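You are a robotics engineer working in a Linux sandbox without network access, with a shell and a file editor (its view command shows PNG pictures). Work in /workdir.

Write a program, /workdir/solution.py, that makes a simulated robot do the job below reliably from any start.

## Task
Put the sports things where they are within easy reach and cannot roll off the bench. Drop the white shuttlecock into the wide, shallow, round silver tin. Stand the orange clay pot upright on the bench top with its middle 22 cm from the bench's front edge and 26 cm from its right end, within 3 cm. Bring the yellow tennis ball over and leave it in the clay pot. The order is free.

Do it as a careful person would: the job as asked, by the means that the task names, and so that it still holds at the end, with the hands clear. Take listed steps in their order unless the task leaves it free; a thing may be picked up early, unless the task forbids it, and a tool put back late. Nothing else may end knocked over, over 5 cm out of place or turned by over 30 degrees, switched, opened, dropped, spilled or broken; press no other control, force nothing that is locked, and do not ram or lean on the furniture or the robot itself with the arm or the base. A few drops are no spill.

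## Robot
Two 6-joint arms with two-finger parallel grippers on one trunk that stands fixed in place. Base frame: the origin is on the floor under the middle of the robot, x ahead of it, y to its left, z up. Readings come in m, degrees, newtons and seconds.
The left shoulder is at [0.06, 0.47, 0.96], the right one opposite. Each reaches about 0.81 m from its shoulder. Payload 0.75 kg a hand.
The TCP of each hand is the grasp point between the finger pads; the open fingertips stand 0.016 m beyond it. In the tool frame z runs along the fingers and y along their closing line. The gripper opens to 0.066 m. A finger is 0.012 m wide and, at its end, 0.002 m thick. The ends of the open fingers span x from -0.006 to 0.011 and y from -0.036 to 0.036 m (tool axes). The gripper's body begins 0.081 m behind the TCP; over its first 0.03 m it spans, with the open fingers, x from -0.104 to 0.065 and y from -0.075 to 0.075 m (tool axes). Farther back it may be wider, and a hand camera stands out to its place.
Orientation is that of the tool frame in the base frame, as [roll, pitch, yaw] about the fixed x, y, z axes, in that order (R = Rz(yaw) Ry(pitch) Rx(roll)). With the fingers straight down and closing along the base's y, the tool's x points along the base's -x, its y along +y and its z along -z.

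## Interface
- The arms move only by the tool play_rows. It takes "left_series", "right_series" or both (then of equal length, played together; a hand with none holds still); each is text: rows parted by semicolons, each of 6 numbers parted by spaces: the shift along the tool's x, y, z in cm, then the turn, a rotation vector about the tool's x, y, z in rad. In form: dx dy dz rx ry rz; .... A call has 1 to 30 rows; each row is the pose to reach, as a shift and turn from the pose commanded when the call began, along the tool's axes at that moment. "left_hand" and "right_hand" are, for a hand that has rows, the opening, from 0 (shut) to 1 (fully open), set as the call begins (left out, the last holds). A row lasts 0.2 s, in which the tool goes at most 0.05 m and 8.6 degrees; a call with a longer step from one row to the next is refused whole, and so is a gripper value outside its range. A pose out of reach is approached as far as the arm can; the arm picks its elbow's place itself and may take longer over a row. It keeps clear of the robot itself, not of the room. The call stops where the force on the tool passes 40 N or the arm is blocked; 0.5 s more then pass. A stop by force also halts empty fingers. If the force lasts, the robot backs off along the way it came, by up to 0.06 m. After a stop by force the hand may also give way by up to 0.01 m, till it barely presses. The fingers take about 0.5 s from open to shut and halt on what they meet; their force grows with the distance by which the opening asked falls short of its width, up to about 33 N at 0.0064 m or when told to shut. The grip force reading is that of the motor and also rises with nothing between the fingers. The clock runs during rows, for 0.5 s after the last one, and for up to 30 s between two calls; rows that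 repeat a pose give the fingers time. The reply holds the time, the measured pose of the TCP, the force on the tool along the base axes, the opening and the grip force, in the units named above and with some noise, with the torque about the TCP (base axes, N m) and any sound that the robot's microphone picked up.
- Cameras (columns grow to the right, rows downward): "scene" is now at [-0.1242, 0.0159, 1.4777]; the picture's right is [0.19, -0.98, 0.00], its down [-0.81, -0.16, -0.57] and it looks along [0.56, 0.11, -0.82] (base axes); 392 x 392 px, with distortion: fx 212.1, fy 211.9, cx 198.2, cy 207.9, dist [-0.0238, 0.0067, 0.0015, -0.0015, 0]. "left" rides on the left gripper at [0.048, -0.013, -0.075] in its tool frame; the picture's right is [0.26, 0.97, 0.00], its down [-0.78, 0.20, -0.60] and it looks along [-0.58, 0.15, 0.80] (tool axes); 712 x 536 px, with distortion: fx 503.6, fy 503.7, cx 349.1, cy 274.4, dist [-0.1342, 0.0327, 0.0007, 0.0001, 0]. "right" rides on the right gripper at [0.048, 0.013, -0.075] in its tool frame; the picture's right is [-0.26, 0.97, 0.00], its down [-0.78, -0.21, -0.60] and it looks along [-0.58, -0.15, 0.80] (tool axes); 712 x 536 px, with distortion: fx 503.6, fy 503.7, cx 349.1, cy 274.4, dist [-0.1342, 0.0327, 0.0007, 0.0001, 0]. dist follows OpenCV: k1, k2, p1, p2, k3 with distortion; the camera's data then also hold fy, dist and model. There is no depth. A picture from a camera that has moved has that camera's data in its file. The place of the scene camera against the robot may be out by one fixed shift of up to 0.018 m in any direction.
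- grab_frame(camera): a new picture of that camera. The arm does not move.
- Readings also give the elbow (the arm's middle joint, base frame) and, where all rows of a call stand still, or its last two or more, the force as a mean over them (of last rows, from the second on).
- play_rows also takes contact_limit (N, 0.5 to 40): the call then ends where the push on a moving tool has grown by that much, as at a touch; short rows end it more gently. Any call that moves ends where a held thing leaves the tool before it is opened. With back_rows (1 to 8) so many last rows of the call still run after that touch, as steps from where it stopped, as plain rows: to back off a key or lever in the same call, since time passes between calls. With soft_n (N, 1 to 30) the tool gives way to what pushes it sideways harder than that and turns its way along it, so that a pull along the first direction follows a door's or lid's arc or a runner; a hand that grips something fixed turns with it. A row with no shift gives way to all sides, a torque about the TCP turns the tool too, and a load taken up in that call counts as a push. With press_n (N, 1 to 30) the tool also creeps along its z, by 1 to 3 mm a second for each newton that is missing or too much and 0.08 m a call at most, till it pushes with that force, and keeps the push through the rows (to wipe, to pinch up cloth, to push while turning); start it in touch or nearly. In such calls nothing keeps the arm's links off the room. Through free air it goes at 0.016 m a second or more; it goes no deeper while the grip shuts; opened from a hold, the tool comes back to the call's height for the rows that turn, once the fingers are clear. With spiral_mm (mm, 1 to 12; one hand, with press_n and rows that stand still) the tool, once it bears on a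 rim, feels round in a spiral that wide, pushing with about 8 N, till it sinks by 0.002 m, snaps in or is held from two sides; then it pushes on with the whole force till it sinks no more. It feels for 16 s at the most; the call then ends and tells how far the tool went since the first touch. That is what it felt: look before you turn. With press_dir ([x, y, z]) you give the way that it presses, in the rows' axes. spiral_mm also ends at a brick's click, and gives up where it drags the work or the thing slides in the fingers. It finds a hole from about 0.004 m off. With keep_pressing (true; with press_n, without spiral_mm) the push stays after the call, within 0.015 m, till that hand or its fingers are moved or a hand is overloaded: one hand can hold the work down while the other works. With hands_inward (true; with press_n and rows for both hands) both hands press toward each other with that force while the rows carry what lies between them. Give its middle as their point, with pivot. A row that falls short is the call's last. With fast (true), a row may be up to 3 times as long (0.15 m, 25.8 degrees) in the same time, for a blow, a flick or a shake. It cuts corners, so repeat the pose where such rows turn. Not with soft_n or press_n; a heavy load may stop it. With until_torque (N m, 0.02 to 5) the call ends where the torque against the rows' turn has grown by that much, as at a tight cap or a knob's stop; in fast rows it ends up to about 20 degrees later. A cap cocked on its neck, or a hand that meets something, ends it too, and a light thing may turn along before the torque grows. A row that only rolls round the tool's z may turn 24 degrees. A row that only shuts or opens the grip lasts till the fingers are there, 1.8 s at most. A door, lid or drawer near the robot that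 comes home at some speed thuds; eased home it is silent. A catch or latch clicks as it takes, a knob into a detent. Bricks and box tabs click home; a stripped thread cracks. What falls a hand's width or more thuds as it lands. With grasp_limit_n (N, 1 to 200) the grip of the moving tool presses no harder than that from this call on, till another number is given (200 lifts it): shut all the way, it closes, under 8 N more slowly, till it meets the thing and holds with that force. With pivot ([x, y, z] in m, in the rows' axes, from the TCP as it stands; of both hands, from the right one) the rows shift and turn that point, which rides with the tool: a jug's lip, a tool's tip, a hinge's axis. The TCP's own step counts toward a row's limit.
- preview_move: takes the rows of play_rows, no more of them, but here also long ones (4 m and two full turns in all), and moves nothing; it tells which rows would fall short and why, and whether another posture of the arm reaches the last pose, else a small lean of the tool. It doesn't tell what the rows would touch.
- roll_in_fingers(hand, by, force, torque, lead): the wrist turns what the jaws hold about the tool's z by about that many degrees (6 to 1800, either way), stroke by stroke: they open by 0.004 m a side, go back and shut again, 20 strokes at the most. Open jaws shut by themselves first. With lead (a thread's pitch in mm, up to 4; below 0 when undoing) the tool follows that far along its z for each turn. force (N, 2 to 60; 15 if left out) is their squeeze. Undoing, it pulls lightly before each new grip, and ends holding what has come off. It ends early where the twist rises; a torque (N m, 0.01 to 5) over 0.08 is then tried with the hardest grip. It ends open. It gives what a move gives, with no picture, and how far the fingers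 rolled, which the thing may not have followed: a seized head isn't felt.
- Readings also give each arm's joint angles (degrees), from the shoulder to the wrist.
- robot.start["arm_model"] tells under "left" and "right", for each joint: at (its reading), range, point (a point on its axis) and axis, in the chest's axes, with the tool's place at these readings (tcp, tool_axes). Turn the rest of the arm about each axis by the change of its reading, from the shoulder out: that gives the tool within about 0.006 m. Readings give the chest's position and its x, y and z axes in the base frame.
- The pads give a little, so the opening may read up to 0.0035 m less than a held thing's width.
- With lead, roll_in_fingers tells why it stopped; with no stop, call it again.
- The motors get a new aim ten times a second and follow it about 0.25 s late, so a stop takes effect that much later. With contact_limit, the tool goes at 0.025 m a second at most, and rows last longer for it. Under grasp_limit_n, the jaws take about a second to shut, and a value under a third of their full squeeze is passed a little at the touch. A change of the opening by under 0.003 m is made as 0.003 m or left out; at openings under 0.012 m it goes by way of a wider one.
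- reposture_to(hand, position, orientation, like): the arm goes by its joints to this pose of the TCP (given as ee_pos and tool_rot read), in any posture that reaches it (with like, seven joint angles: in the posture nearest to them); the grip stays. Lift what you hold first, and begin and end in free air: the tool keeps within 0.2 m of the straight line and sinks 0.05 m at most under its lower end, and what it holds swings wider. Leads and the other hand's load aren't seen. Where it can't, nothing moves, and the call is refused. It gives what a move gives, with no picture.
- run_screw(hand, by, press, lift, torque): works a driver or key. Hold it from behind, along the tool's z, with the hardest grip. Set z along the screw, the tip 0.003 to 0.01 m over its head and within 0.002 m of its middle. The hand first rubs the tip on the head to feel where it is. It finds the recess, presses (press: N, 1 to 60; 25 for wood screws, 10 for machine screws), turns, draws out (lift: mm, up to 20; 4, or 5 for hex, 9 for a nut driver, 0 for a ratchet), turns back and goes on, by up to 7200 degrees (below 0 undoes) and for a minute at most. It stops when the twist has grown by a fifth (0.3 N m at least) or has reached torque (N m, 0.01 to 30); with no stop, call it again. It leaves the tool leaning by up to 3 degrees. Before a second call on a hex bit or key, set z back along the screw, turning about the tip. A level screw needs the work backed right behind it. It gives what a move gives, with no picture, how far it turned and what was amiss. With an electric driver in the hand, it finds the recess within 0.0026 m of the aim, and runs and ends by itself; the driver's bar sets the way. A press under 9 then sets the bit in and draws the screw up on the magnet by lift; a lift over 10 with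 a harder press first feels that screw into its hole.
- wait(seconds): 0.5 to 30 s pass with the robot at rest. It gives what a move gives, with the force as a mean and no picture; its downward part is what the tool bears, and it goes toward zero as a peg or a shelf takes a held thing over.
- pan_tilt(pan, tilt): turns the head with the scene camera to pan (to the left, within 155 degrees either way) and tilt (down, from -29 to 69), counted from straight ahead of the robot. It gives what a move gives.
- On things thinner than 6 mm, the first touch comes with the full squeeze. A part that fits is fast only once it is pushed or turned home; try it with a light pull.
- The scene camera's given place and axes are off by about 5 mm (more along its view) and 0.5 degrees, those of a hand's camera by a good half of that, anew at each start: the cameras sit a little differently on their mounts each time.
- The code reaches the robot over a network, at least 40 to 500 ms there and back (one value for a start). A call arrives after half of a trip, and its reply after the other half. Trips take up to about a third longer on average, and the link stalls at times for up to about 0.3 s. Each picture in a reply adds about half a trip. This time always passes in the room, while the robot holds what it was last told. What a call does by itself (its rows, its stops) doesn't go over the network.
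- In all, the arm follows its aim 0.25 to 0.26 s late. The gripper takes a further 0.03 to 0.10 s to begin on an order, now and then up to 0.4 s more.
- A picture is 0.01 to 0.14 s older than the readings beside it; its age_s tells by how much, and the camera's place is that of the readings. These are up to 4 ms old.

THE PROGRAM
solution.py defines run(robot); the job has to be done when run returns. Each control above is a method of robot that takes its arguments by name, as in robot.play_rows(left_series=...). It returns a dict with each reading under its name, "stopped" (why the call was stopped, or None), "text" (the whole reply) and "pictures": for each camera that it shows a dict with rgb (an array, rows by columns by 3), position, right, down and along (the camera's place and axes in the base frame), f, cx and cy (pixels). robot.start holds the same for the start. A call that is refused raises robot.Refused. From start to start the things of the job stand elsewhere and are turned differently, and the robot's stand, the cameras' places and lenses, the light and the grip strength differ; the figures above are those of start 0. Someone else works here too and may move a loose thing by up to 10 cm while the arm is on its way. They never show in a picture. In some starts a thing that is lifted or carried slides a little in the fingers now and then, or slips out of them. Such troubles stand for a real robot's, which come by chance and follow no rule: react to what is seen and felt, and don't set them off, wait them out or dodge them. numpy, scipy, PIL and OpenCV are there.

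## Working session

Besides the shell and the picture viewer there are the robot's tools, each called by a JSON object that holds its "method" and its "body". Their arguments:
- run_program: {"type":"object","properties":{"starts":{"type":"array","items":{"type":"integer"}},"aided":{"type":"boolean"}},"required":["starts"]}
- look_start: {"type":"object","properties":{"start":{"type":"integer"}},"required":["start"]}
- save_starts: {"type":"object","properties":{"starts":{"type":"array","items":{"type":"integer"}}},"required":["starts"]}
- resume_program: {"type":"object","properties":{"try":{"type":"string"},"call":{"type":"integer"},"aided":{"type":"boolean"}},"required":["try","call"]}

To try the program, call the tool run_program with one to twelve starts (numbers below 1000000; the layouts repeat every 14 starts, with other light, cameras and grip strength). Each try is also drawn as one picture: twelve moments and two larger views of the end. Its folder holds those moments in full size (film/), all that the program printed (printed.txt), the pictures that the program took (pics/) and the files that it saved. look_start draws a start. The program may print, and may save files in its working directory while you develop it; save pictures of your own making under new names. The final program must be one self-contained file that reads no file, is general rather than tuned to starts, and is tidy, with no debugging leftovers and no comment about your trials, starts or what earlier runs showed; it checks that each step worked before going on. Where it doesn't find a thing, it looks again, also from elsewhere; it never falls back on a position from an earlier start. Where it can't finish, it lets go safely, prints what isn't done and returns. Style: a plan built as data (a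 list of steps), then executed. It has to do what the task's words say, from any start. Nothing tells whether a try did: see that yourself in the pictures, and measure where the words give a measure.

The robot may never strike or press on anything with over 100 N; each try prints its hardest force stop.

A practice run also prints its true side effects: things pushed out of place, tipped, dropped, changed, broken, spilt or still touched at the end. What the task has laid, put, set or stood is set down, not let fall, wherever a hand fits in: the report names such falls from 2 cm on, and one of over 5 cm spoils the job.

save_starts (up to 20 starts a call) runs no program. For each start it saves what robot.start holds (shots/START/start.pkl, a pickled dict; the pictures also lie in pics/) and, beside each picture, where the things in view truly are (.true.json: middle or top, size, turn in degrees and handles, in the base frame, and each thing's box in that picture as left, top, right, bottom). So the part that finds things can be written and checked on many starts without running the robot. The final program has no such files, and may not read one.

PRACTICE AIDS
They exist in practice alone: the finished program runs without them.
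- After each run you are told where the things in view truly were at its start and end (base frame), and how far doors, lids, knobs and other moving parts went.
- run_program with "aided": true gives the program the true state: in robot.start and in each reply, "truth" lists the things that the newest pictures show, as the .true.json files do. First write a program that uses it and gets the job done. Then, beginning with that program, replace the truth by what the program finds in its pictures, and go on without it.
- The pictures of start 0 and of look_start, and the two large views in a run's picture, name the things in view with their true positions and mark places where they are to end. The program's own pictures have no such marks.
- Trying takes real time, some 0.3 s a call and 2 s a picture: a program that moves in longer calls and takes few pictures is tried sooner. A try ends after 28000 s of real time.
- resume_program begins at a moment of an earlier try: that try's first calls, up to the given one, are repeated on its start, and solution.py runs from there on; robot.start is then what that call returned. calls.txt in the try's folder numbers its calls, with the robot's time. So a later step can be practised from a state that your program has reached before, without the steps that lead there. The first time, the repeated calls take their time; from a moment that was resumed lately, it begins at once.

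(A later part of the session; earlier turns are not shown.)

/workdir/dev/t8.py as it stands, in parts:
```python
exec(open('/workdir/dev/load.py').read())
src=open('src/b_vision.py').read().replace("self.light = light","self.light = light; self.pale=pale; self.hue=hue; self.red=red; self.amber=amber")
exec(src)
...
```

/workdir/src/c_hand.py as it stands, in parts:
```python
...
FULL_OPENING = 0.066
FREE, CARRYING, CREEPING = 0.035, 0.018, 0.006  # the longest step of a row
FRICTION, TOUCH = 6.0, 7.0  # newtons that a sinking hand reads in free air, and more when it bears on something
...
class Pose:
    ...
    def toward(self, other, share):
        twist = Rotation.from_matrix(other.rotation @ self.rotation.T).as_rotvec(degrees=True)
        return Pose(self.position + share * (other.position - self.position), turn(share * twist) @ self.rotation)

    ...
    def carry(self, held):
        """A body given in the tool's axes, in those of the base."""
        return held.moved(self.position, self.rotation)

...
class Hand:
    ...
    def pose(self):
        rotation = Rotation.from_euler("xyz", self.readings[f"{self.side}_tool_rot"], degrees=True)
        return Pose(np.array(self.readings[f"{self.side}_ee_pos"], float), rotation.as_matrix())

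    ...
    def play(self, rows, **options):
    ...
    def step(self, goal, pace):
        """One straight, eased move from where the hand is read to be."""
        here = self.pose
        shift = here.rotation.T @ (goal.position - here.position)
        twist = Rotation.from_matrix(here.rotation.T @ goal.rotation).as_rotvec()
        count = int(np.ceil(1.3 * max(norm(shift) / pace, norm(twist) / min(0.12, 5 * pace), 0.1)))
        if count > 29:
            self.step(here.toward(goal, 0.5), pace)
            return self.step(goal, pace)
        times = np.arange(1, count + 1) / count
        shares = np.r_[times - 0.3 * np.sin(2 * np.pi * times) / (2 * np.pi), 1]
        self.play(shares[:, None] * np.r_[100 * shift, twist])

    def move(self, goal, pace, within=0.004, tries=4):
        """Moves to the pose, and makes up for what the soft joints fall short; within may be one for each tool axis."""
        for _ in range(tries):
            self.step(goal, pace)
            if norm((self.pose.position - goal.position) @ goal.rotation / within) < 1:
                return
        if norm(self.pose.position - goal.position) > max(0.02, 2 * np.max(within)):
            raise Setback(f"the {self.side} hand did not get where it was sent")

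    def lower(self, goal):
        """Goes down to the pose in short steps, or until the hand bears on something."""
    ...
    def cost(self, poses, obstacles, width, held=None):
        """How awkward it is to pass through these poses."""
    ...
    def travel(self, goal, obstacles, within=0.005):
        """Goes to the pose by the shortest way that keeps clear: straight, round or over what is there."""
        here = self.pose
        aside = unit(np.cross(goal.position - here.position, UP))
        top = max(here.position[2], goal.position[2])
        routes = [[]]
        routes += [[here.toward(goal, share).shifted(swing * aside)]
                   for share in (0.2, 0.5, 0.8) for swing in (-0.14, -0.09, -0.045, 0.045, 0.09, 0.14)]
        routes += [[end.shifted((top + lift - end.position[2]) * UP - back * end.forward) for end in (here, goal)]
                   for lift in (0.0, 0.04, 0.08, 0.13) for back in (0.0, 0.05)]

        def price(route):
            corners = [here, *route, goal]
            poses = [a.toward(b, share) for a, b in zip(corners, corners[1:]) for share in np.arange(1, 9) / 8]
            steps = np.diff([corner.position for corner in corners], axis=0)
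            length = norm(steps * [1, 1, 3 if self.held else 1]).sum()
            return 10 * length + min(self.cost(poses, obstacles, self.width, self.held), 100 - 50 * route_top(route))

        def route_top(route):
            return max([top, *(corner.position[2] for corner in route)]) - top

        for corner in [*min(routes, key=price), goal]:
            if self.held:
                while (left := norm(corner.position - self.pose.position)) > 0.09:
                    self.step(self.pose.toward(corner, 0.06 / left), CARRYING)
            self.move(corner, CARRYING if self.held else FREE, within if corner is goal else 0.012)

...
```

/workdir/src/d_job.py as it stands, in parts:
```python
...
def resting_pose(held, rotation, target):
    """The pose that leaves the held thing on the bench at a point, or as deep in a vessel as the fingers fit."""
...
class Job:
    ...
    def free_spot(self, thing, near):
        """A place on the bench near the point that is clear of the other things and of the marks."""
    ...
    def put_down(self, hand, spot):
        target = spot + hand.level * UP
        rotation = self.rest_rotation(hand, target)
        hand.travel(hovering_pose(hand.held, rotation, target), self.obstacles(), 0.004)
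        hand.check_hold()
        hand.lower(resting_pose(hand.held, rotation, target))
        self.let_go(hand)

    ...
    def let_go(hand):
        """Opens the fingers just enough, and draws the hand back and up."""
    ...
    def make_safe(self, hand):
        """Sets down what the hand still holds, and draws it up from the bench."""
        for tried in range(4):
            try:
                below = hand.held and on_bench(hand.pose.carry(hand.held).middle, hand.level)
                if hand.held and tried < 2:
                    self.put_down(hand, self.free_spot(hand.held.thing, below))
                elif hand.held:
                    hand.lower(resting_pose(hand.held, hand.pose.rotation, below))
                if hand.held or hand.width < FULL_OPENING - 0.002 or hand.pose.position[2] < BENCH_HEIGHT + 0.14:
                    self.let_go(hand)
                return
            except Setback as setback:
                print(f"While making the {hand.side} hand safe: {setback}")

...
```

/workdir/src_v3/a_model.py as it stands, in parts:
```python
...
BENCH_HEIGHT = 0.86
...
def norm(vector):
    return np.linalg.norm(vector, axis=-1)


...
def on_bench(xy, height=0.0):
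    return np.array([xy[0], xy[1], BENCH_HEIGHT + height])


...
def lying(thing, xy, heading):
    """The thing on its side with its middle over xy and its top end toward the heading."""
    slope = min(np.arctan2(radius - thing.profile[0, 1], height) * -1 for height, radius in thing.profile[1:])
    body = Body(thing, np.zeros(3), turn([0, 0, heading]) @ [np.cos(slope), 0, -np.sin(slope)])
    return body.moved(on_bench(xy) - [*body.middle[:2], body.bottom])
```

```bash
cd /workdir && python3 - <<'EOF'
def sub(f,a,b):
    s=open(f).read(); assert s.count(a)==1,(f,a,s.count(a)); open(f,'w').write(s.replace(a,b))
A,B,C,D='src/a_model.py','src/b_vision.py','src/c_hand.py','src/d_job.py'
sub(D,'''        """Sets down what the hand still holds, and draws it up from the bench."""
        for tried in range(4):
            try:
                below = hand.held and on_bench(hand.pose.carry(hand.held).middle, hand.level)
                if hand.held and tried < 2:
                    self.put_down(hand, self.free_spot(hand.held.thing, below))
                elif hand.held:
                    hand.lower(resting_pose(hand.held, hand.pose.rotation, below))
                if hand.held or hand.width < FULL_OPENING - 0.002 or hand.pose.position[2] < BENCH_HEIGHT + 0.14:
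                    self.let_go(hand)
                return
''','''        """Sets down what the hand still holds, at a free spot or else right below, and draws the hand up."""
        for tried in range(4):
            try:
                if hand.held:
                    below = on_bench(hand.pose.carry(hand.held).middle, hand.level)
                    if tried < 2:
                        self.put_down(hand, self.free_spot(hand.held.thing, below))
                        return
                    hand.lower(resting_pose(hand.held, hand.pose.rotation, below))
                if hand.held or hand.width < FULL_OPENING - 0.002 or hand.pose.position[2] < BENCH_HEIGHT + 0.14:
                    self.let_go(hand)
                return
''')
sub(C,'''        """One straight, eased move from where the hand is read to be."""
''','''        """One straight, eased move from where the hand is read to be; tells whether its rows went all the way."""
''')
sub(C,'''        count = int(np.ceil(1.3 * max(norm(shift) / pace, norm(twist) / min(0.12, 5 * pace), 0.1)))
        if count > 29:
            self.step(here.toward(goal, 0.5), pace)
            return self.step(goal, pace)
        times = np.arange(1, count + 1) / count
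        shares = np.r_[times - 0.3 * np.sin(2 * np.pi * times) / (2 * np.pi), 1]
        self.play(shares[:, None] * np.r_[100 * shift, twist])
''','''        needed = int(np.ceil(1.3 * max(norm(shift) / pace, norm(twist) / min(0.12, 5 * pace), 0.1)))
        count = min(needed, MOST_ROWS - 1)
        times = np.arange(1, count + 1) / count
        shares = np.r_[times - 0.3 * np.sin(2 * np.pi * times) / (2 * np.pi), 1] * count / needed
        self.play(shares[:, None] * np.r_[100 * shift, twist])
        return count == needed
''')
sub(C,'''    def move(self, goal, pace, within=0.004, tries=4):
        """Moves to the pose, and makes up for what the soft joints fall short; within may be one for each tool axis."""
        for _ in range(tries):
            self.step(goal, pace)
            if norm((self.pose.position - goal.position) @ goal.rotation / within) < 1:
                return
''','''    def move(self, goal, pace, within):
        """Moves to the pose, and makes up for what the soft joints fall short; within may be one for each tool axis."""
        for _ in range(4):
            if self.step(goal, pace) and norm((self.pose.position - goal.position) @ goal.rotation / within) < 1:
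                return
''')
sub(C,'''FREE, CARRYING, CREEPING =''','''MOST_ROWS = 30
FREE, CARRYING, CREEPING =''')
sub(C,'''            if self.held:
                while (left := norm(corner.position - self.pose.position)) > 0.09:
                    self.step(self.pose.toward(corner, 0.06 / left), CARRYING)
''','''            start = self.pose
            legs = round(norm(corner.position - start.position) / 0.06) if self.held else 1  # to keep the height
            for leg in range(1, legs):
                self.step(start.toward(corner, leg / legs), CARRYING)
''')
sub(C,'''            length = norm(steps * [1, 1, 3 if self.held else 1]).sum()
            return 10 * length + min(self.cost(poses, obstacles, self.width, self.held), 100 - 50 * route_top(route))

        def route_top(route):
            return max([top, *(corner.position[2] for corner in route)]) - top
''','''            length = norm(steps * [1, 1, 3 if self.held else 1]).sum()
            blocked = 100 - 50 * max(corner.position[2] for corner in corners)  # if none is clear, go high
            return 10 * length + min(self.cost(poses, obstacles, self.width, self.held), blocked)
''')
sub(A,'min(np.arctan2(radius - thing.profile[0, 1], height) * -1 for','min(np.arctan2(thing.profile[0, 1] - radius, height) for')
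EOF
./build.sh final; awk 'length>120{print FILENAME": "FNR": "length}' solution.py; python3 -m pyflakes solution.py 2>&1 | head; wc solution.py; grep -n "TIN_MOUTH\|JUG" solution.py
```

```text
python3.13: No module named pyflakes
 1049  5922 50871 solution.py
127:TIN_MOUTH = Thing("tin's mouth", "steel", 0.5, [(0.058, 0.069), (0.06, 0.069)])
128:JUG = Thing("jug", "clear", 0.35, [(0, 0.04), (0.13, 0.046)])
741:    guess, score = search(view, TIN_MOUTH if thing is TIN else thing, bench.point(0.28, 0.55), 0.65, free)
806:            for thing in (*vessels.values(), JUG, *vessels):
```

{"method": "run_program", "body": {"starts": [3000,3001,3002,3003,3004,3005,3006,3007,3008,3009,3010,3011], "aided": false}}

```text
start 3000: the program ran to its end; ended at 161 s after 96 calls; force stops 0; side effects: none; picture: runs/014_start3000/film.png
truly, at the start (base frame, m): shuttlecock middle [0.377, 0.187, 0.902], turned 56.0 degrees; chain bath tin middle [0.519, 0.241, 0.89], turned 175.0 degrees; clay pot middle [0.533, -0.141, 0.907], turned -77.0 degrees; parts bench top top [0.43, 0.4, 0.86], turned -90.0 degrees; tennis ball middle [0.348, 0.079, 0.893], turned 89.0 degrees; oil measuring jug middle [0.57, 0.03, 0.925], turned -90.0 degrees
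truly, at the end (base frame, m): shuttlecock middle [0.519, 0.242, 0.906], turned 71.0 degrees; chain bath tin middle [0.519, 0.241, 0.89], turned 175.0 degrees; clay pot middle [0.417, -0.039, 0.907], turned -54.0 degrees; parts bench top top [0.43, 0.4, 0.86], turned -90.0 degrees; tennis ball middle [0.416, -0.038, 0.898], turned 105.0 degrees; wax tin middle [0.29, 0.54, 0.873], turned -90.0 degrees; wax pad middle [0.288, 0.675, 0.874]; empty soda can middle [0.31, 0.75, 0.921], turned -90.0 degrees; drill press chuck guard middle [0.395, -0.757, 1.208], turned to 0.0 degrees (shut 0.0, open 100.0); empty soda can middle [0.31, 0.85, 0.921], turned -90.0 degrees; shop rag middle [0.47, 0.401, 0.861], its own corners [[0.339, 0.435, 0.861], [0.34, 0.433, 0.863], [0.575, 0.48, 0.863], [0.575, 0.482, 0.861]], 52% lying open; drill press chuck middle [0.46, -0.75, 1.135], turned to 0.0 degrees (shut 0.0, open 360.0)
truly, parts that move: angles drawer slides from 0 (shut) to 408 (open) mm: 0 at the start, 0 to 0 on the way, 0 at the end; M12 x 20 drawer slides from 0 (shut) to 115 (open) mm: 0 at the start, 0 to 0 on the way, 0 at the end; M12 x 16 drawer slides from 0 (shut) to 115 (open) mm: 0 at the start, 0 to 0 on the way, 0 at the end; M12 x 25 drawer slides from 0 (shut) to 115 (open) mm: 0 at the start, 0 to 0 on the way, 0 at the end; M10 x 20 drawer slides from 0 (shut) to 115 (open) mm: 0 at the start, 0 to 0 on the way, 0 at the end; M10 x 16 drawer slides from 0 (shut) to 115 (open) mm: 0 at the start, 0 to 0 on the way, 0 at the end; M10 x 25 drawer slides from 0 (shut) to 115 (open) mm: 0 at the start, 0 to 0 on the way, 0 at the end; 32 mm bearing drawer slides from 0 (shut) to 115 (open) mm: 0 at the start, 0 to 0 on the way, 0 at the end
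All done.

start 3001: the program ran to its end; ended at 228 s after 134 calls; force stops 1, the hardest at 40 N; side effects: none; picture: runs/014_start3001/film.png
truly, at the start (base frame, m): shuttlecock middle [0.385, 0.114, 0.902], turned 49.0 degrees; chain bath tin middle [0.52, 0.127, 0.89], turned -90.0 degrees; clay pot middle [0.599, -0.262, 0.907], turned -78.0 degrees; parts bench top top [0.43, 0.3, 0.86], turned -90.0 degrees; tennis ball middle [0.39, 0.002, 0.893], turned -24.0 degrees; oil measuring jug middle [0.54, -0.033, 0.925], turned -90.0 degrees; shop rag middle [0.47, 0.301, 0.861], its own corners [[0.339, 0.335, 0.861], [0.34, 0.333, 0.863], [0.575, 0.38, 0.863], [0.575, 0.382, 0.861]], 52% lying open
truly, at the end (base frame, m): shuttlecock middle [0.524, 0.128, 0.906], turned 60.0 degrees; chain bath tin middle [0.52, 0.127, 0.89], turned -90.0 degrees; clay pot middle [0.411, -0.14, 0.907], turned -38.0 degrees; parts bench top top [0.43, 0.3, 0.86], turned -90.0 degrees; tennis ball middle [0.411, -0.139, 0.898], turned 7.0 degrees; empty soda can middle [0.31, 0.65, 0.921], turned -90.0 degrees; wax pad middle [0.288, 0.575, 0.874]; wax tin middle [0.29, 0.44, 0.873], turned -90.0 degrees; empty soda can middle [0.31, 0.75, 0.921], turned -90.0 degrees
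truly, parts that move: angles drawer slides from 0 (shut) to 408 (open) mm: 0 at the start, 0 to 0 on the way, 0 at the end; M12 x 16 drawer slides from 0 (shut) to 115 (open) mm: 0 at the start, 0 to 0 on the way, 0 at the end; M12 x 20 drawer slides from 0 (shut) to 115 (open) mm: 0 at the start, 0 to 0 on the way, 0 at the end; M10 x 16 drawer slides from 0 (shut) to 115 (open) mm: 0 at the start, 0 to 0 on the way, 0 at the end; M10 x 20 drawer slides from 0 (shut) to 115 (open) mm: 0 at the start, 0 to 0 on the way, 0 at the end; M12 x 25 drawer slides from 0 (shut) to 115 (open) mm: 0 at the start, 0 to 0 on the way, 0 at the end; M8 x 16 drawer slides from 0 (shut) to 115 (open) mm: 0 at the start, 0 to 0 on the way, 0 at the end; M10 x 25 drawer slides from 0 (shut) to 115 (open) mm: 0 at the start, 0 to 0 on the way, 0 at the end
Setback: the clay pot is not where the hand came to take it
Setback: the right hand was stopped: stopped in row 3 (right hand): the force on the tool passed its limit at 40 N (the readings are from after the stop); the commanded pose is now the measured one
All done.

start 3002: the program ran to its end; ended at 207 s after 116 calls; force stops 0; side effects: none; picture: runs/014_start3002/film.png
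truly, at the start (base frame, m): shuttlecock middle [0.32, 0.081, 0.902], turned 114.0 degrees; chain bath tin middle [0.547, 0.177, 0.89], turned -179.0 degrees; clay pot middle [0.459, -0.175, 0.907], turned -125.0 degrees; parts bench top top [0.43, 0.35, 0.86], turned -90.0 degrees; tennis ball middle [0.44, 0.029, 0.893], turned -85.0 degrees; oil measuring jug middle [0.54, 0.016, 0.925], turned -90.0 degrees; shop rag middle [0.47, 0.351, 0.861], its own corners [[0.339, 0.385, 0.861], [0.34, 0.383, 0.863], [0.575, 0.43, 0.863], [0.575, 0.432, 0.861]], 52% lying open
truly, at the end (base frame, m): shuttlecock middle [0.55, 0.177, 0.906], turned 140.0 degrees; chain bath tin middle [0.547, 0.177, 0.89], turned -179.0 degrees; clay pot middle [0.411, -0.092, 0.907], turned -116.0 degrees; parts bench top top [0.43, 0.35, 0.86], turned -90.0 degrees; tennis ball middle [0.412, -0.092, 0.898], turned -31.0 degrees; empty soda can middle [0.31, 0.7, 0.921], turned -90.0 degrees; wax pad middle [0.288, 0.625, 0.874]; wax tin middle [0.29, 0.49, 0.873], turned -90.0 degrees; empty soda can middle [0.31, 0.8, 0.921], turned -90.0 degrees; shop rag middle [0.47, 0.351, 0.861], its own corners [[0.339, 0.385, 0.861], [0.34, 0.383, 0.863], [0.575, 0.43, 0.863], [0.575, 0.432, 0.861]], 52% lying open; drill press chuck guard middle [0.395, -0.807, 1.208], turned to 0.0 degrees (shut 0.0, open 100.0)
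truly, parts that move: drill press chuck guard turns from 0 (shut) to 100 (open) degrees: 0 at the start, 0 to 0 on the way, 0 at the end; angles drawer slides from 0 (shut) to 408 (open) mm: 0 at the start, 0 to 0 on the way, 0 at the end; plugs drawer slides from 0 (shut) to 408 (open) mm: 0 at the start, 0 to 0 on the way, 0 at the end; M12 x 20 drawer slides from 0 (shut) to 115 (open) mm: 0 at the start, 0 to 0 on the way, 0 at the end; M12 x 25 drawer slides from 0 (shut) to 115 (open) mm: 0 at the start, 0 to 0 on the way, 0 at the end; M12 x 16 drawer slides from 0 (shut) to 115 (open) mm: 0 at the start, 0 to 0 on the way, 0 at the end; M10 x 20 drawer slides from 0 (shut) to 115 (open) mm: 0 at the start, 0 to 0 on the way, 0 at the end; M10 x 25 drawer slides from 0 (shut) to 115 (open) mm: 0 at the start, 0 to 0 on the way, 0 at the end
Setback: the shuttlecock is not where the hand came to take it
All done.

start 3003: the program ran to its end; ended at 244 s after 117 calls; force stops 0; side effects: none; picture: runs/014_start3003/film.png
truly, at the start (base frame, m): shuttlecock middle [0.34, 0.142, 0.902], turned -101.0 degrees; chain bath tin middle [0.505, 0.12, 0.89], turned 29.0 degrees; clay pot middle [0.519, -0.211, 0.907], turned -81.0 degrees; parts bench top top [0.43, 0.3, 0.86], turned -90.0 degrees; tennis ball middle [0.355, -0.022, 0.893], turned -1.0 degrees; wax tin middle [0.29, 0.44, 0.873], turned -90.0 degrees; empty soda can middle [0.31, 0.65, 0.921], turned -90.0 degrees; wax pad middle [0.288, 0.575, 0.874]; shop rag middle [0.47, 0.301, 0.861], its own corners [[0.339, 0.335, 0.861], [0.34, 0.333, 0.863], [0.575, 0.38, 0.863], [0.575, 0.382, 0.861]], 52% lying open; steel mending plate middle [0.6, 0.5, 0.863],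 turned -90.0 degrees; oil measuring jug middle [0.54, -0.049, 0.925], turned -90.0 degrees; parts scale tare button middle [0.444, 0.725, 0.879], slid to -0.0 (shut 0.0, open 0.002); M12 washer drawer middle [0.77, 0.498, 1.151], slid to 0.0 (shut 0.0, open 0.115); 26 mm bearing drawer middle [0.77, 0.498, 1.083], slid to 0.0 (shut 0.0, open 0.115); M14 washer drawer middle [0.77, 0.404, 1.151], slid to 0.0 (shut 0.0, open 0.115); M12 brass drawer middle [0.77, 0.498, 1.219], slid to 0.0 (shut 0.0, open 0.115)
truly, at the end (base frame, m): shuttlecock middle [0.505, 0.121, 0.906], turned -79.0 degrees; chain bath tin middle [0.505, 0.12, 0.89], turned 29.0 degrees; clay pot middle [0.418, -0.143, 0.907], turned -68.0 degrees; parts bench top top [0.43, 0.3, 0.86], turned -90.0 degrees; tennis ball middle [0.418, -0.144, 0.898], turned -29.0 degrees; empty soda can middle [0.31, 0.65, 0.921], turned -90.0 degrees; wax pad middle [0.288, 0.575, 0.874]; wax tin middle [0.29, 0.44, 0.873], turned -90.0 degrees; empty soda can middle [0.31, 0.75, 0.921], turned -90.0 degrees
truly, parts that move: parts scale tare button slides from 0 (shut) to 2 (open) mm: -0 at the start, -0 to -0 on the way, -0 at the end; M12 washer drawer slides from 0 (shut) to 115 (open) mm: 0 at the start, 0 to 0 on the way, 0 at the end; 26 mm bearing drawer slides from 0 (shut) to 115 (open) mm: 0 at the start, 0 to 0 on the way, 0 at the end; M14 washer drawer slides from 0 (shut) to 115 (open) mm: 0 at the start, 0 to 0 on the way, 0 at the end; M12 brass drawer slides from 0 (shut) to 115 (open) mm: 0 at the start, 0 to 0 on the way, 0 at the end; angles drawer slides from 0 (shut) to 408 (open) mm: 0 at the start, 0 to 0 on the way, 0 at the end; M12 x 16 drawer slides from 0 (shut) to 115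 (open) mm: 0 at the start, 0 to 0 on the way, 0 at the end; M12 x 20 drawer slides from 0 (shut) to 115 (open) mm: 0 at the start, 0 to 0 on the way, 0 at the end
Setback: the shuttlecock is not where the hand came to take it
All done.

start 3004: the program ran to its end; ended at 269 s after 139 calls; force stops 0; side effects: none; picture: runs/014_start3004/film.png
truly, at the start (base frame, m): shuttlecock middle [0.26, 0.186, 0.902], turned 55.0 degrees; chain bath tin middle [0.543, 0.17, 0.89], turned 96.0 degrees; clay pot middle [0.46, -0.238, 0.907], turned 91.0 degrees; parts bench top top [0.43, 0.35, 0.86], turned -90.0 degrees; tennis ball middle [0.411, 0.147, 0.893], turned 85.0 degrees; oil measuring jug middle [0.519, -0.02, 0.925], turned -90.0 degrees; shop rag middle [0.47, 0.351, 0.861], its own corners [[0.339, 0.385, 0.861], [0.34, 0.383, 0.863], [0.575, 0.43, 0.863], [0.575, 0.432, 0.861]], 52% lying open
truly, at the end (base frame, m): shuttlecock middle [0.547, 0.166, 0.906], turned 74.0 degrees; chain bath tin middle [0.543, 0.17, 0.89], turned 96.0 degrees; clay pot middle [0.409, -0.089, 0.907], turned 106.0 degrees; parts bench top top [0.43, 0.35, 0.86], turned -90.0 degrees; tennis ball middle [0.41, -0.088, 0.898], turned 78.0 degrees; empty soda can middle [0.31, 0.7, 0.921], turned -90.0 degrees; wax pad middle [0.288, 0.625, 0.874]; wax tin middle [0.29, 0.49, 0.873], turned -90.0 degrees; shop rag middle [0.47, 0.351, 0.861], its own corners [[0.339, 0.385, 0.861], [0.34, 0.383, 0.863], [0.575, 0.43, 0.863], [0.575, 0.432, 0.861]], 52% lying open
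truly, parts that move: angles drawer slides from 0 (shut) to 408 (open) mm: 0 at the start, 0 to 0 on the way, 0 at the end; knobs drawer slides from 0 (shut) to 408 (open) mm: 0 at the start, 0 to 0 on the way, 0 at the end; M12 x 16 drawer slides from 0 (shut) to 115 (open) mm: 0 at the start, 0 to 0 on the way, 0 at the end; M12 x 20 drawer slides from 0 (shut) to 115 (open) mm: 0 at the start, 0 to 0 on the way, 0 at the end; M10 x 16 drawer slides from 0 (shut) to 115 (open) mm: 0 at the start, 0 to 0 on the way, 0 at the end; 32 mm bearing drawer slides from 0 (shut) to 115 (open) mm: 0 at the start, 0 to 0 on the way, 0 at the end; M10 x 20 drawer slides from 0 (shut) to 115 (open) mm: 0 at the start, 0 to 0 on the way, 0 at the end; M12 x 25 drawer slides from 0 (shut) to 115 (open) mm: 0 at the start, 0 to 0 on the way, 0 at the end
Setback: the shuttlecock is not where the hand came to take it
Setback: the tennis ball is not where the hand came to take it
Setback: the tennis ball is not where the hand came to take it
All done.

start 3005: the program ran to its end; ended at 299 s after 180 calls; force stops 0; side effects: none; picture: runs/014_start3005/film.png
truly, at the start (base frame, m): shuttlecock middle [0.417, 0.211, 0.902], turned 47.0 degrees; chain bath tin middle [0.555, 0.165, 0.89], turned -3.0 degrees; clay pot middle [0.615, -0.215, 0.907], turned -49.0 degrees; parts bench top top [0.43, 0.35, 0.86], turned -90.0 degrees; tennis ball middle [0.395, 0.102, 0.893], turned 1.0 degrees; oil measuring jug middle [0.54, 0.003, 0.925], turned -90.0 degrees; shop rag middle [0.47, 0.351, 0.861], its own corners [[0.339, 0.385, 0.861], [0.34, 0.383, 0.863], [0.575, 0.43, 0.863], [0.575, 0.432, 0.861]], 52% lying open; angles drawer middle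 [0.416, -0.02, 0.723], slid to 0.0 (shut 0.0, open 0.408)
truly, at the end (base frame, m): shuttlecock middle [0.556, 0.164, 0.906], turned 50.0 degrees; chain bath tin middle [0.555, 0.165, 0.89], turned -3.0 degrees; clay pot middle [0.403, -0.097, 0.907], turned -30.0 degrees; parts bench top top [0.43, 0.35, 0.86], turned -90.0 degrees; tennis ball middle [0.403, -0.097, 0.898], turned -11.0 degrees; empty soda can middle [0.31, 0.7, 0.921], turned -90.0 degrees; wax pad middle [0.288, 0.625, 0.874]; wax tin middle [0.29, 0.49, 0.873], turned -90.0 degrees; empty soda can middle [0.31, 0.8, 0.921], turned -90.0 degrees; shop rag middle [0.47, 0.351, 0.861], its own corners [[0.339, 0.385, 0.861], [0.34, 0.383, 0.863], [0.575, 0.43, 0.863], [0.575, 0.432, 0.861]], 52% lying open
truly, parts that move: angles drawer slides from 0 (shut) to 408 (open) mm: 0 at the start, 0 to 0 on the way, 0 at the end; drill press chuck guard turns from 0 (shut) to 100 (open) degrees: 0 at the start, 0 to 0 on the way, 0 at the end; knobs drawer slides from 0 (shut) to 408 (open) mm: 0 at the start, 0 to 0 on the way, 0 at the end; M12 x 16 drawer slides from 0 (shut) to 115 (open) mm: 0 at the start, 0 to 0 on the way, 0 at the end; M12 x 20 drawer slides from 0 (shut) to 115 (open) mm: 0 at the start, 0 to 0 on the way, 0 at the end; 32 mm bearing drawer slides from 0 (shut) to 115 (open) mm: 0 at the start, 0 to 0 on the way, 0 at the end; M10 x 16 drawer slides from 0 (shut) to 115 (open) mm: 0 at the start, 0 to 0 on the way, 0 at the end; M10 x 20 drawer slides from 0 (shut) to 115 (open) mm: 0 at the start, 0 to 0 on the way, 0 at the end
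All done.

start 3006: the program ran to its end; ended at 191 s after 111 calls; force stops 0; side effects: none; picture: runs/014_start3006/film.png
truly, at the start (base frame, m): shuttlecock middle [0.296, 0.258, 0.902], turned -150.0 degrees; chain bath tin middle [0.549, 0.19, 0.89], turned -90.0 degrees; clay pot middle [0.618, -0.191, 0.907], turned 166.0 degrees; parts bench top top [0.43, 0.4, 0.86], turned -90.0 degrees; tennis ball middle [0.358, 0.117, 0.893], turned 141.0 degrees; oil measuring jug middle [0.569, 0.03, 0.925], turned -90.0 degrees; shop rag middle [0.47, 0.401, 0.861], its own corners [[0.339, 0.435, 0.861], [0.34, 0.433, 0.863], [0.575, 0.48, 0.863], [0.575, 0.482, 0.861]], 52% lying open
truly, at the end (base frame, m): shuttlecock middle [0.563, 0.194, 0.906], turned -141.0 degrees; chain bath tin middle [0.549, 0.19, 0.89], turned -90.0 degrees; clay pot middle [0.393, -0.036, 0.907], turned -171.0 degrees; parts bench top top [0.43, 0.4, 0.86], turned -90.0 degrees; tennis ball middle [0.392, -0.035, 0.898], turned 124.0 degrees; wax tin middle [0.29, 0.54, 0.873], turned -90.0 degrees; wax pad middle [0.288, 0.675, 0.874]; empty soda can middle [0.31, 0.75, 0.921], turned -90.0 degrees; shop rag middle [0.47, 0.401, 0.861], its own corners [[0.339, 0.435, 0.861], [0.34, 0.433, 0.863], [0.575, 0.48, 0.863], [0.575, 0.482, 0.861]], 52% lying open; drill press chuck middle [0.46, -0.75, 1.135], turned to 0.0 degrees (shut 0.0, open 360.0)
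truly, parts that move: angles drawer slides from 0 (shut) to 408 (open) mm: 0 at the start, 0 to 0 on the way, 0 at the end; M12 x 16 drawer slides from 0 (shut) to 115 (open) mm: 0 at the start, 0 to 0 on the way, 0 at the end; M12 x 20 drawer slides from 0 (shut) to 115 (open) mm: 0 at the start, 0 to 0 on the way, 0 at the end; M10 x 16 drawer slides from 0 (shut) to 115 (open) mm: 0 at the start, 0 to 0 on the way, 0 at the end; M10 x 20 drawer slides from 0 (shut) to 115 (open) mm: 0 at the start, 0 to 0 on the way, 0 at the end; M12 x 25 drawer slides from 0 (shut) to 115 (open) mm: 0 at the start, 0 to 0 on the way, 0 at the end; M10 x 25 drawer slides from 0 (shut) to 115 (open) mm: 0 at the start, 0 to 0 on the way, 0 at the end; M8 x 20 drawer slides from 0 (shut) to 115 (open) mm: 0 at the start, 0 to 0 on the way, 0 at the end
All done.

start 3007: the program ran to its end; ended at 215 s after 120 calls; force stops 0; side effects: none; picture: runs/014_start3007/film.png
truly, at the start (base frame, m): shuttlecock middle [0.393, 0.105, 0.902], turned 148.0 degrees; chain bath tin middle [0.52, 0.116, 0.89], turned -90.0 degrees; clay pot middle [0.617, -0.253, 0.907], turned -50.0 degrees; parts bench top top [0.43, 0.3, 0.86], turned -90.0 degrees; tennis ball middle [0.422, -0.007, 0.893], turned -91.0 degrees; oil measuring jug middle [0.54, -0.044, 0.925], turned -90.0 degrees; shop rag middle [0.47, 0.301, 0.861], its own corners [[0.339, 0.335, 0.861], [0.34, 0.333, 0.863], [0.575, 0.38, 0.863], [0.575, 0.382, 0.861]], 52% lying open; wax tin middle [0.29, 0.44, 0.873], turned -90.0 degrees
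truly, at the end (base frame, m): shuttlecock middle [0.518, 0.122, 0.882], turned -100.0 degrees; chain bath tin middle [0.517, 0.122, 0.89], turned -90.0 degrees; clay pot middle [0.417, -0.141, 0.907], turned -33.0 degrees; parts bench top top [0.43, 0.3, 0.86], turned -90.0 degrees; tennis ball middle [0.417, -0.14, 0.898], turned -41.0 degrees; empty soda can middle [0.31, 0.65, 0.921], turned -90.0 degrees; wax pad middle [0.288, 0.575, 0.874]; wax tin middle [0.29, 0.44, 0.873], turned -90.0 degrees; empty soda can middle [0.31, 0.75, 0.921], turned -90.0 degrees
truly, parts that move: angles drawer slides from 0 (shut) to 408 (open) mm: 0 at the start, 0 to 0 on the way, 0 at the end; M12 x 16 drawer slides from 0 (shut) to 115 (open) mm: 0 at the start, 0 to 0 on the way, 0 at the end; M12 x 20 drawer slides from 0 (shut) to 115 (open) mm: 0 at the start, 0 to 0 on the way, 0 at the end; M12 x 25 drawer slides from 0 (shut) to 115 (open) mm: 0 at the start, 0 to 0 on the way, 0 at the end; M10 x 16 drawer slides from 0 (shut) to 115 (open) mm: 0 at the start, 0 to 0 on the way, 0 at the end; M10 x 20 drawer slides from 0 (shut) to 115 (open) mm: 0 at the start, 0 to 0 on the way, 0 at the end; M10 x 25 drawer slides from 0 (shut) to 115 (open) mm: 0 at the start, 0 to 0 on the way, 0 at the end; M8 x 16 drawer slides from 0 (shut) to 115 (open) mm: 0 at the start, 0 to 0 on the way, 0 at the end
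Setback: the shuttlecock slipped out of the fingers
All done.

start 3008: the program ran to its end; ended at 241 s after 145 calls; force stops 0; side effects: none; picture: runs/014_start3008/film.png
truly, at the start (base frame, m): shuttlecock middle [0.386, 0.212, 0.902], turned -28.0 degrees; chain bath tin middle [0.557, 0.206, 0.89], turned 0.0 degrees; clay pot middle [0.511, -0.175, 0.907], turned -91.0 degrees; parts bench top top [0.43, 0.4, 0.86], turned -90.0 degrees; tennis ball middle [0.28, 0.105, 0.893], turned -20.0 degrees; oil measuring jug middle [0.54, 0.064, 0.925], turned -90.0 degrees
truly, at the end (base frame, m): shuttlecock middle [0.561, 0.208, 0.906], turned -8.0 degrees; chain bath tin middle [0.557, 0.206, 0.89], turned 0.0 degrees; clay pot middle [0.415, -0.033, 0.907], turned -86.0 degrees; parts bench top top [0.43, 0.4, 0.86], turned -90.0 degrees; tennis ball middle [0.416, -0.032, 0.898], turned -38.0 degrees; wax tin middle [0.29, 0.54, 0.873], turned -90.0 degrees; wax pad middle [0.288, 0.675, 0.874]; empty soda can middle [0.31, 0.75, 0.921], turned -90.0 degrees; empty soda can middle [0.31, 0.85, 0.921], turned -90.0 degrees; drill press chuck guard middle [0.395, -0.757, 1.208], turned to 0.0 degrees (shut 0.0, open 100.0); shop rag middle [0.47, 0.401, 0.861], its own corners [[0.339, 0.435, 0.861], [0.34, 0.433, 0.863], [0.575, 0.48, 0.863], [0.575, 0.482, 0.861]], 52% lying open; drill press chuck middle [0.46, -0.75, 1.135], turned to 0.0 degrees (shut 0.0, open 360.0)
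truly, parts that move: drill press chuck guard turns from 0 (shut) to 100 (open) degrees: 0 at the start, 0 to 0 on the way, 0 at the end; drill press chuck turns from 0 (shut) to 360 (open) degrees: 0 at the start, 0 to 0 on the way, 0 at the end; drill press quill slides from 0 (shut) to 80 (open) mm: -0 at the start, -0 to -0 on the way, -0 at the end; angles drawer slides from 0 (shut) to 408 (open) mm: 0 at the start, 0 to 0 on the way, 0 at the end; M12 x 16 drawer slides from 0 (shut) to 115 (open) mm: 0 at the start, 0 to 0 on the way, 0 at the end; M12 x 20 drawer slides from 0 (shut) to 115 (open) mm: 0 at the start, 0 to 0 on the way, 0 at the end; M10 x 16 drawer slides from 0 (shut) to 115 (open) mm: 0 at the start, 0 to 0 on the way, 0 at the end; M10 x 20 drawer slides from 0 (shut) to 115 (open) mm: 0 at the start, 0 to 0 on the way, 0 at the end
Setback: the shuttlecock is not where the hand came to take it
Setback: the clay pot slipped out of the fingers
All done.

start 3009: the program ran to its end; ended at 178 s after 104 calls; force stops 0; side effects: none; picture: runs/014_start3009/film.png
truly, at the start (base frame, m): shuttlecock middle [0.335, 0.114, 0.902], turned -49.0 degrees; chain bath tin middle [0.483, 0.182, 0.89], turned 91.0 degrees; clay pot middle [0.609, -0.183, 0.907], turned 142.0 degrees; parts bench top top [0.43, 0.35, 0.86], turned -90.0 degrees; tennis ball middle [0.462, 0.048, 0.893], turned 43.0 degrees; oil measuring jug middle [0.566, -0.02, 0.925], turned -90.0 degrees; shop rag middle [0.47, 0.351, 0.861], its own corners [[0.339, 0.385, 0.861], [0.34, 0.383, 0.863], [0.575, 0.43, 0.863], [0.575, 0.432, 0.861]], 52% lying open
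truly, at the end (base frame, m): shuttlecock middle [0.494, 0.185, 0.906], turned -31.0 degrees; chain bath tin middle [0.483, 0.182, 0.89], turned 91.0 degrees; clay pot middle [0.404, -0.094, 0.907], turned 167.0 degrees; parts bench top top [0.43, 0.35, 0.86], turned -90.0 degrees; tennis ball middle [0.405, -0.093, 0.898], turned 38.0 degrees; empty soda can middle [0.31, 0.7, 0.921], turned -90.0 degrees; wax tin middle [0.29, 0.49, 0.873], turned -90.0 degrees; wax pad middle [0.288, 0.625, 0.874]; empty soda can middle [0.31, 0.8, 0.921], turned -90.0 degrees; shop rag middle [0.47, 0.351, 0.861], its own corners [[0.339, 0.385, 0.861], [0.34, 0.383, 0.863], [0.575, 0.43, 0.863], [0.575, 0.432, 0.861]], 52% lying open
truly, parts that move: angles drawer slides from 0 (shut) to 408 (open) mm: 0 at the start, 0 to 0 on the way, 0 at the end; M12 x 20 drawer slides from 0 (shut) to 115 (open) mm: 0 at the start, 0 to 0 on the way, 0 at the end; M12 x 16 drawer slides from 0 (shut) to 115 (open) mm: 0 at the start, 0 to 0 on the way, 0 at the end; M10 x 20 drawer slides from 0 (shut) to 115 (open) mm: 0 at the start, 0 to 0 on the way, 0 at the end; M12 x 25 drawer slides from 0 (shut) to 115 (open) mm: 0 at the start, 0 to 0 on the way, 0 at the end; M10 x 16 drawer slides from 0 (shut) to 115 (open) mm: 0 at the start, 0 to 0 on the way, 0 at the end; M10 x 25 drawer slides from 0 (shut) to 115 (open) mm: 0 at the start, 0 to 0 on the way, 0 at the end; 32 mm bearing drawer slides from 0 (shut) to 115 (open) mm: 0 at the start, 0 to 0 on the way, 0 at the end
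All done.

start 3010: the program ran to its end; ended at 209 s after 120 calls; force stops 0; side effects: none; picture: runs/014_start3010/film.png
truly, at the start (base frame, m): shuttlecock middle [0.287, 0.352, 0.902], turned -88.0 degrees; chain bath tin middle [0.461, 0.232, 0.89], turned -81.0 degrees; clay pot middle [0.567, -0.125, 0.907], turned -60.0 degrees; parts bench top top [0.43, 0.4, 0.86], turned -90.0 degrees; tennis ball middle [0.374, 0.1, 0.893], turned 85.0 degrees; drill press chuck middle [0.46, -0.75, 1.135], turned to 0.0 degrees (shut 0.0, open 360.0); oil measuring jug middle [0.54, 0.062, 0.925], turned -90.0 degrees; shop rag middle [0.47, 0.401, 0.861], its own corners [[0.339, 0.435, 0.861], [0.34, 0.433, 0.863], [0.575, 0.48, 0.863], [0.575, 0.482, 0.861]], 52% lying open
truly, at the end (base frame, m): shuttlecock middle [0.465, 0.232, 0.906], turned -102.0 degrees; chain bath tin middle [0.461, 0.232, 0.89], turned -80.0 degrees; clay pot middle [0.403, -0.039, 0.907], turned -49.0 degrees; parts bench top top [0.43, 0.4, 0.86], turned -90.0 degrees; tennis ball middle [0.404, -0.04, 0.898], turned 106.0 degrees; wax tin middle [0.29, 0.54, 0.873], turned -90.0 degrees; wax pad middle [0.288, 0.675, 0.874]; empty soda can middle [0.31, 0.75, 0.921], turned -90.0 degrees; drill press chuck guard middle [0.395, -0.757, 1.208], turned to 0.0 degrees (shut 0.0, open 100.0); shop rag middle [0.47, 0.401, 0.861], its own corners [[0.339, 0.435, 0.861], [0.34, 0.433, 0.863], [0.575, 0.48, 0.863], [0.575, 0.482, 0.861]], 52% lying open; drill press chuck middle [0.46, -0.75, 1.135], turned to 0.0 degrees (shut 0.0, open 360.0)
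truly, parts that move: drill press chuck turns from 0 (shut) to 360 (open) degrees: 0 at the start, 0 to 0 on the way, 0 at the end; knobs drawer slides from 0 (shut) to 408 (open) mm: 0 at the start, 0 to 0 on the way, 0 at the end; angles drawer slides from 0 (shut) to 408 (open) mm: 0 at the start, 0 to 0 on the way, 0 at the end; M12 x 16 drawer slides from 0 (shut) to 115 (open) mm: 0 at the start, 0 to 0 on the way, 0 at the end; 32 mm bearing drawer slides from 0 (shut) to 115 (open) mm: 0 at the start, 0 to 0 on the way, 0 at the end; M12 x 20 drawer slides from 0 (shut) to 115 (open) mm: 0 at the start, 0 to 0 on the way, 0 at the end; M10 x 16 drawer slides from 0 (shut) to 115 (open) mm: 0 at the start, 0 to 0 on the way, 0 at the end; M10 x 20 drawer slides from 0 (shut) to 115 (open) mm: 0 at the start, 0 to 0 on the way, 0 at the end
Setback: the shuttlecock slipped out of the fingers
All done.

start 3011: the program ran to its end; ended at 185 s after 110 calls; force stops 0; side effects: none; picture: runs/014_start3011/film.png
truly, at the start (base frame, m): shuttlecock middle [0.303, 0.165, 0.902], turned -111.0 degrees; chain bath tin middle [0.523, 0.162, 0.89], turned 124.0 degrees; clay pot middle [0.56, -0.148, 0.907], turned 0.0 degrees; parts bench top top [0.43, 0.35, 0.86], turned -90.0 degrees; tennis ball middle [0.303, -0.002, 0.893], turned -6.0 degrees; oil measuring jug middle [0.523, -0.02, 0.925], turned -90.0 degrees; shop rag middle [0.47, 0.351, 0.861], its own corners [[0.339, 0.385, 0.861], [0.34, 0.383, 0.863], [0.575, 0.43, 0.863], [0.575, 0.432, 0.861]], 52% lying open
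truly, at the end (base frame, m): shuttlecock middle [0.528, 0.16, 0.906], turned -96.0 degrees; chain bath tin middle [0.523, 0.162, 0.89], turned 124.0 degrees; clay pot middle [0.417, -0.09, 0.907], turned 15.0 degrees; parts bench top top [0.43, 0.35, 0.86], turned -90.0 degrees; tennis ball middle [0.416, -0.091, 0.898], turned -10.0 degrees; empty soda can middle [0.31, 0.7, 0.921], turned -90.0 degrees; wax tin middle [0.29, 0.49, 0.873], turned -90.0 degrees; wax pad middle [0.288, 0.625, 0.874]; empty soda can middle [0.31, 0.8, 0.921], turned -90.0 degrees; shop rag middle [0.47, 0.351, 0.861], its own corners [[0.339, 0.385, 0.861], [0.34, 0.383, 0.863], [0.575, 0.43, 0.863], [0.575, 0.432, 0.861]], 52% lying open
truly, parts that move: angles drawer slides from 0 (shut) to 408 (open) mm: 0 at the start, 0 to 0 on the way, 0 at the end; M12 x 16 drawer slides from 0 (shut) to 115 (open) mm: 0 at the start, 0 to 0 on the way, 0 at the end; M12 x 20 drawer slides from 0 (shut) to 115 (open) mm: 0 at the start, 0 to 0 on the way, 0 at the end; M10 x 16 drawer slides from 0 (shut) to 115 (open) mm: 0 at the start, 0 to 0 on the way, 0 at the end; M10 x 20 drawer slides from 0 (shut) to 115 (open) mm: 0 at the start, 0 to 0 on the way, 0 at the end; M12 x 25 drawer slides from 0 (shut) to 115 (open) mm: 0 at the start, 0 to 0 on the way, 0 at the end; M10 x 25 drawer slides from 0 (shut) to 115 (open) mm: 0 at the start, 0 to 0 on the way, 0 at the end; M8 x 20 drawer slides from 0 (shut) to 115 (open) mm: 0 at the start, 0 to 0 on the way, 0 at the end
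All done.
```

```bash
cd /workdir/runs && ls 014_start3001 014_start3001/pics | head -60; head -12 014_start3001/calls.txt | cut -c1-250; grep -n -i "stop" 014_start3001/calls.txt | cut -c1-300
```

```text
014_start3001:
calls.txt
film
film.png
pics
printed.txt
solution.py

014_start3001/pics:
000_left.json
000_left.png
000_right.json
000_right.png
000_scene.json
000_scene.png
005_scene.json
005_scene.png
008_left.json
008_left.png
010_left.json
010_left.png
017_left.json
017_left.png
023_scene.json
023_scene.png
024_left.json
024_left.png
042_scene.json
042_scene.png
044_right.json
044_right.png
047_right.json
047_right.png
049_scene.json
049_scene.png
051_right.json
051_right.png
054_right.json
054_right.png
056_right.json
056_right.png
065_right.json
065_right.png
080_scene.json
080_scene.png
082_right.json
082_right.png
085_right.json
085_right.png
088_right.json
088_right.png
094_right.json
094_right.png
099_right.json
099_right.png
112_scene.json
112_scene.png
114_right.json
114_right.png
117_right.json
1 4.5 s play_rows
2 7.2 s play_rows
3 8.4 s pan_tilt
4 8.5 s grab_frame
5 14.3 s play_rows
6 14.4 s grab_frame
7 17.9 s play_rows
8 17.9 s grab_frame
9 21.3 s play_rows
10 24.8 s play_rows
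11 27.0 s play_rows
12 28.6 s play_rows
```

View /workdir/runs/014_start3007/film.png

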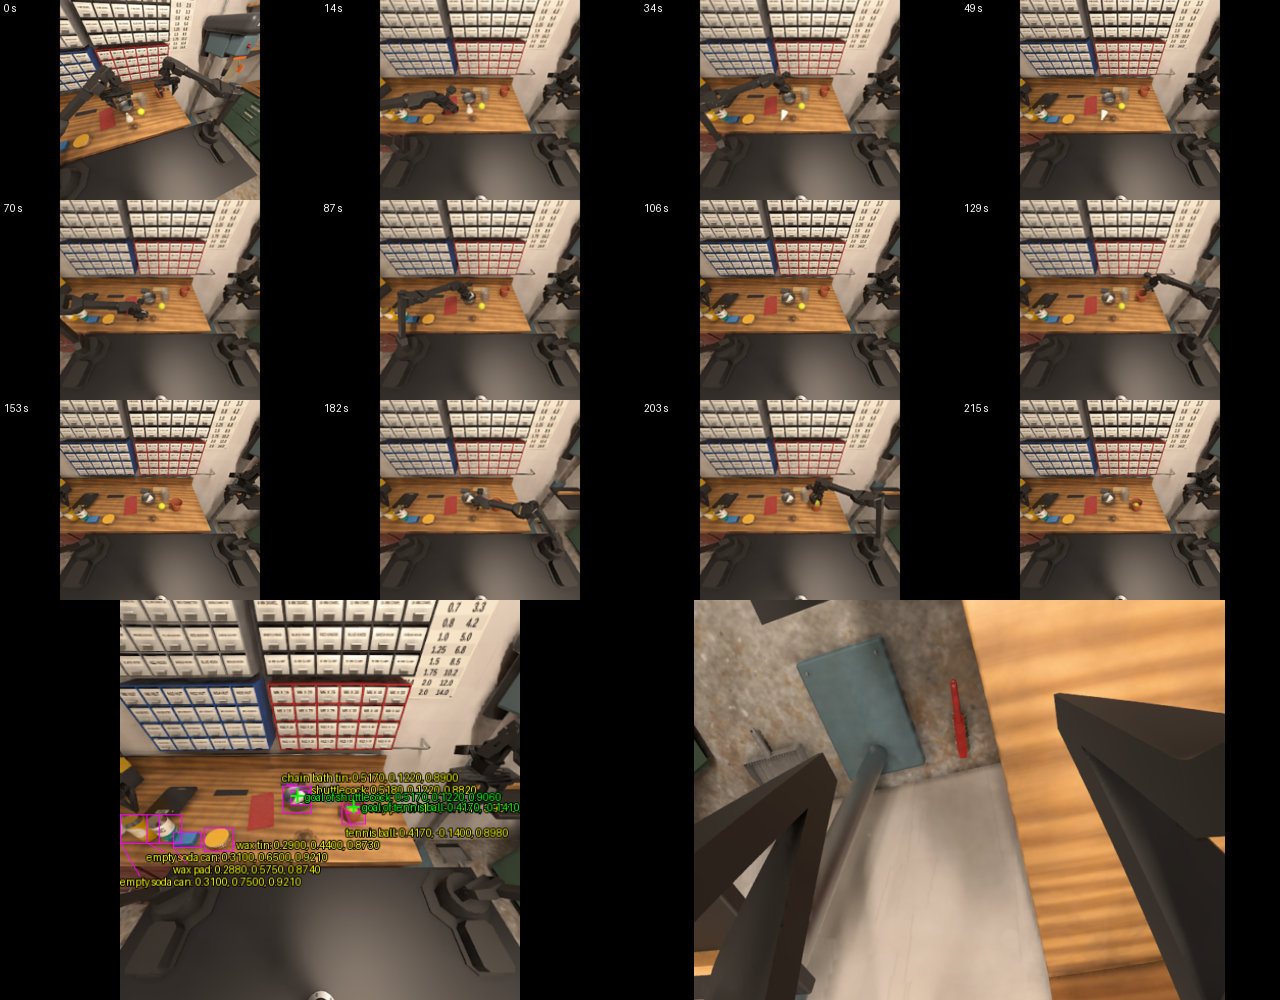

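```bash
cd /workdir && ls runs/014_start3004/pics/*.png | xargs -n1 basename | tr '\n' ' '; echo; ls runs/014_start3001/pics/*.png | xargs -n1 basename | tr '\n' ' '; echo; ls runs/014_start3005/pics/*.png | xargs -n1 basename | tr '\n' ' '; cat dev/mont.py; cat runs/014_start3004/pics/000_left.json | head -c 900
```

```text
000_left.png 000_right.png 000_scene.png 005_scene.png 008_left.png 011_left.png 020_scene.png 023_left.png 025_left.png 033_left.png 043_scene.png 044_left.png 062_scene.png 064_right.png 067_right.png 070_right.png 077_right.png 081_right.png 095_scene.png 097_right.png 101_right.png 109_scene.png 111_right.png 115_right.png 123_scene.png 125_right.png 129_right.png 131_right.png 133_right.png 139_right.png 147_scene.png 151_right.png 153_right.png 168_scene.png 
000_left.png 000_right.png 000_scene.png 005_scene.png 008_left.png 010_left.png 017_left.png 023_scene.png 024_left.png 042_scene.png 044_right.png 047_right.png 049_scene.png 051_right.png 054_right.png 056_right.png 065_right.png 080_scene.png 082_right.png 085_right.png 088_right.png 094_right.png 099_right.png 112_scene.png 114_right.png 117_right.png 121_right.png 123_right.png 130_right.png 139_scene.png 141_right.png 145_right.png 160_scene.png 
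000_left.png 000_right.png 000_scene.png 005_scene.png 008_left.png 010_left.png 014_left.png 020_left.png 027_scene.png 028_left.png 046_scene.png 048_right.png 052_right.png 054_right.png 062_right.png 068_right.png 084_scene.png 086_right.png 090_right.png 093_right.png 099_right.png 104_right.png 120_scene.png 122_right.png 125_right.png 127_right.png 129_right.png 136_right.png 145_scene.png 148_scene.png 151_scene.png 153_scene.png 155_right.png 157_right.png 172_scene.png 174_scene.png 176_scene.png 178_right.png 182_right.png 185_right.png 188_right.png 194_right.png 197_right.png 211_scene.png import sys,cv2,numpy as np,glob
def mont(ims,cols=4,w=475,out='m1.png',labels=None):
    r=[]
    for i,im in enumerate(ims):
        s=w/im.shape[1]; h=int(w*536/712)
        s=min(s,h/im.shape[0])
        im=cv2.resize(im,None,fx=s,fy=s,interpolation=cv2.INTER_AREA if s<1 else cv2.INTER_CUBIC)
        c=np.zeros((h,w,3),np.uint8); c[:min(h,im.shape[0]),:min(w,im.shape[1])]=im[:h,:w]
        if labels: cv2.putText(c,str(labels[i]),(4,h-6),0,0.5,(0,255,0),1)
        r.append(c)
    while len(r)%cols: r.append(np.zeros_like(r[0]))
    cv2.imwrite(out,np.vstack([np.hstack(r[i:i+cols]) for i in range(0,len(r),cols)]))
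if __name__=='__main__':
    fs=sys.argv[3:]
    mont([cv2.imread(f) for f in fs],int(sys.argv[1]),int(sys.argv[2]),labels=[f.split('/')[-1] for f in fs])
{"position": [0.2236, 0.0907, 1.216], "right": [-0.2556, 0.9667, 0.0101], "down": [0.7797, 0.2, 0.5933], "along": [0.5715, 0.1595, -0.805], "f": 503.6, "cx": 349.1, "cy": 274.4, "fy": 503.7, "dist": [-0.1342, 0.0327, 0.0007, 0.0001, 0], "model": "radial", "age_s": 0.045}
```

```bash
cd /workdir && p=runs/014_start3004/pics; q=runs/014_start3005/pics; python3 dev/mont.py 4 450 $p/095_scene.png $p/097_right.png $p/101_right.png $p/109_scene.png $p/111_right.png $p/115_right.png $p/125_right.png $p/129_right.png $q/136_right.png $q/145_scene.png $q/148_scene.png $q/151_scene.png $q/153_scene.png $q/157_right.png $q/172_scene.png $q/176_scene.png
```

```text
(no output)
```

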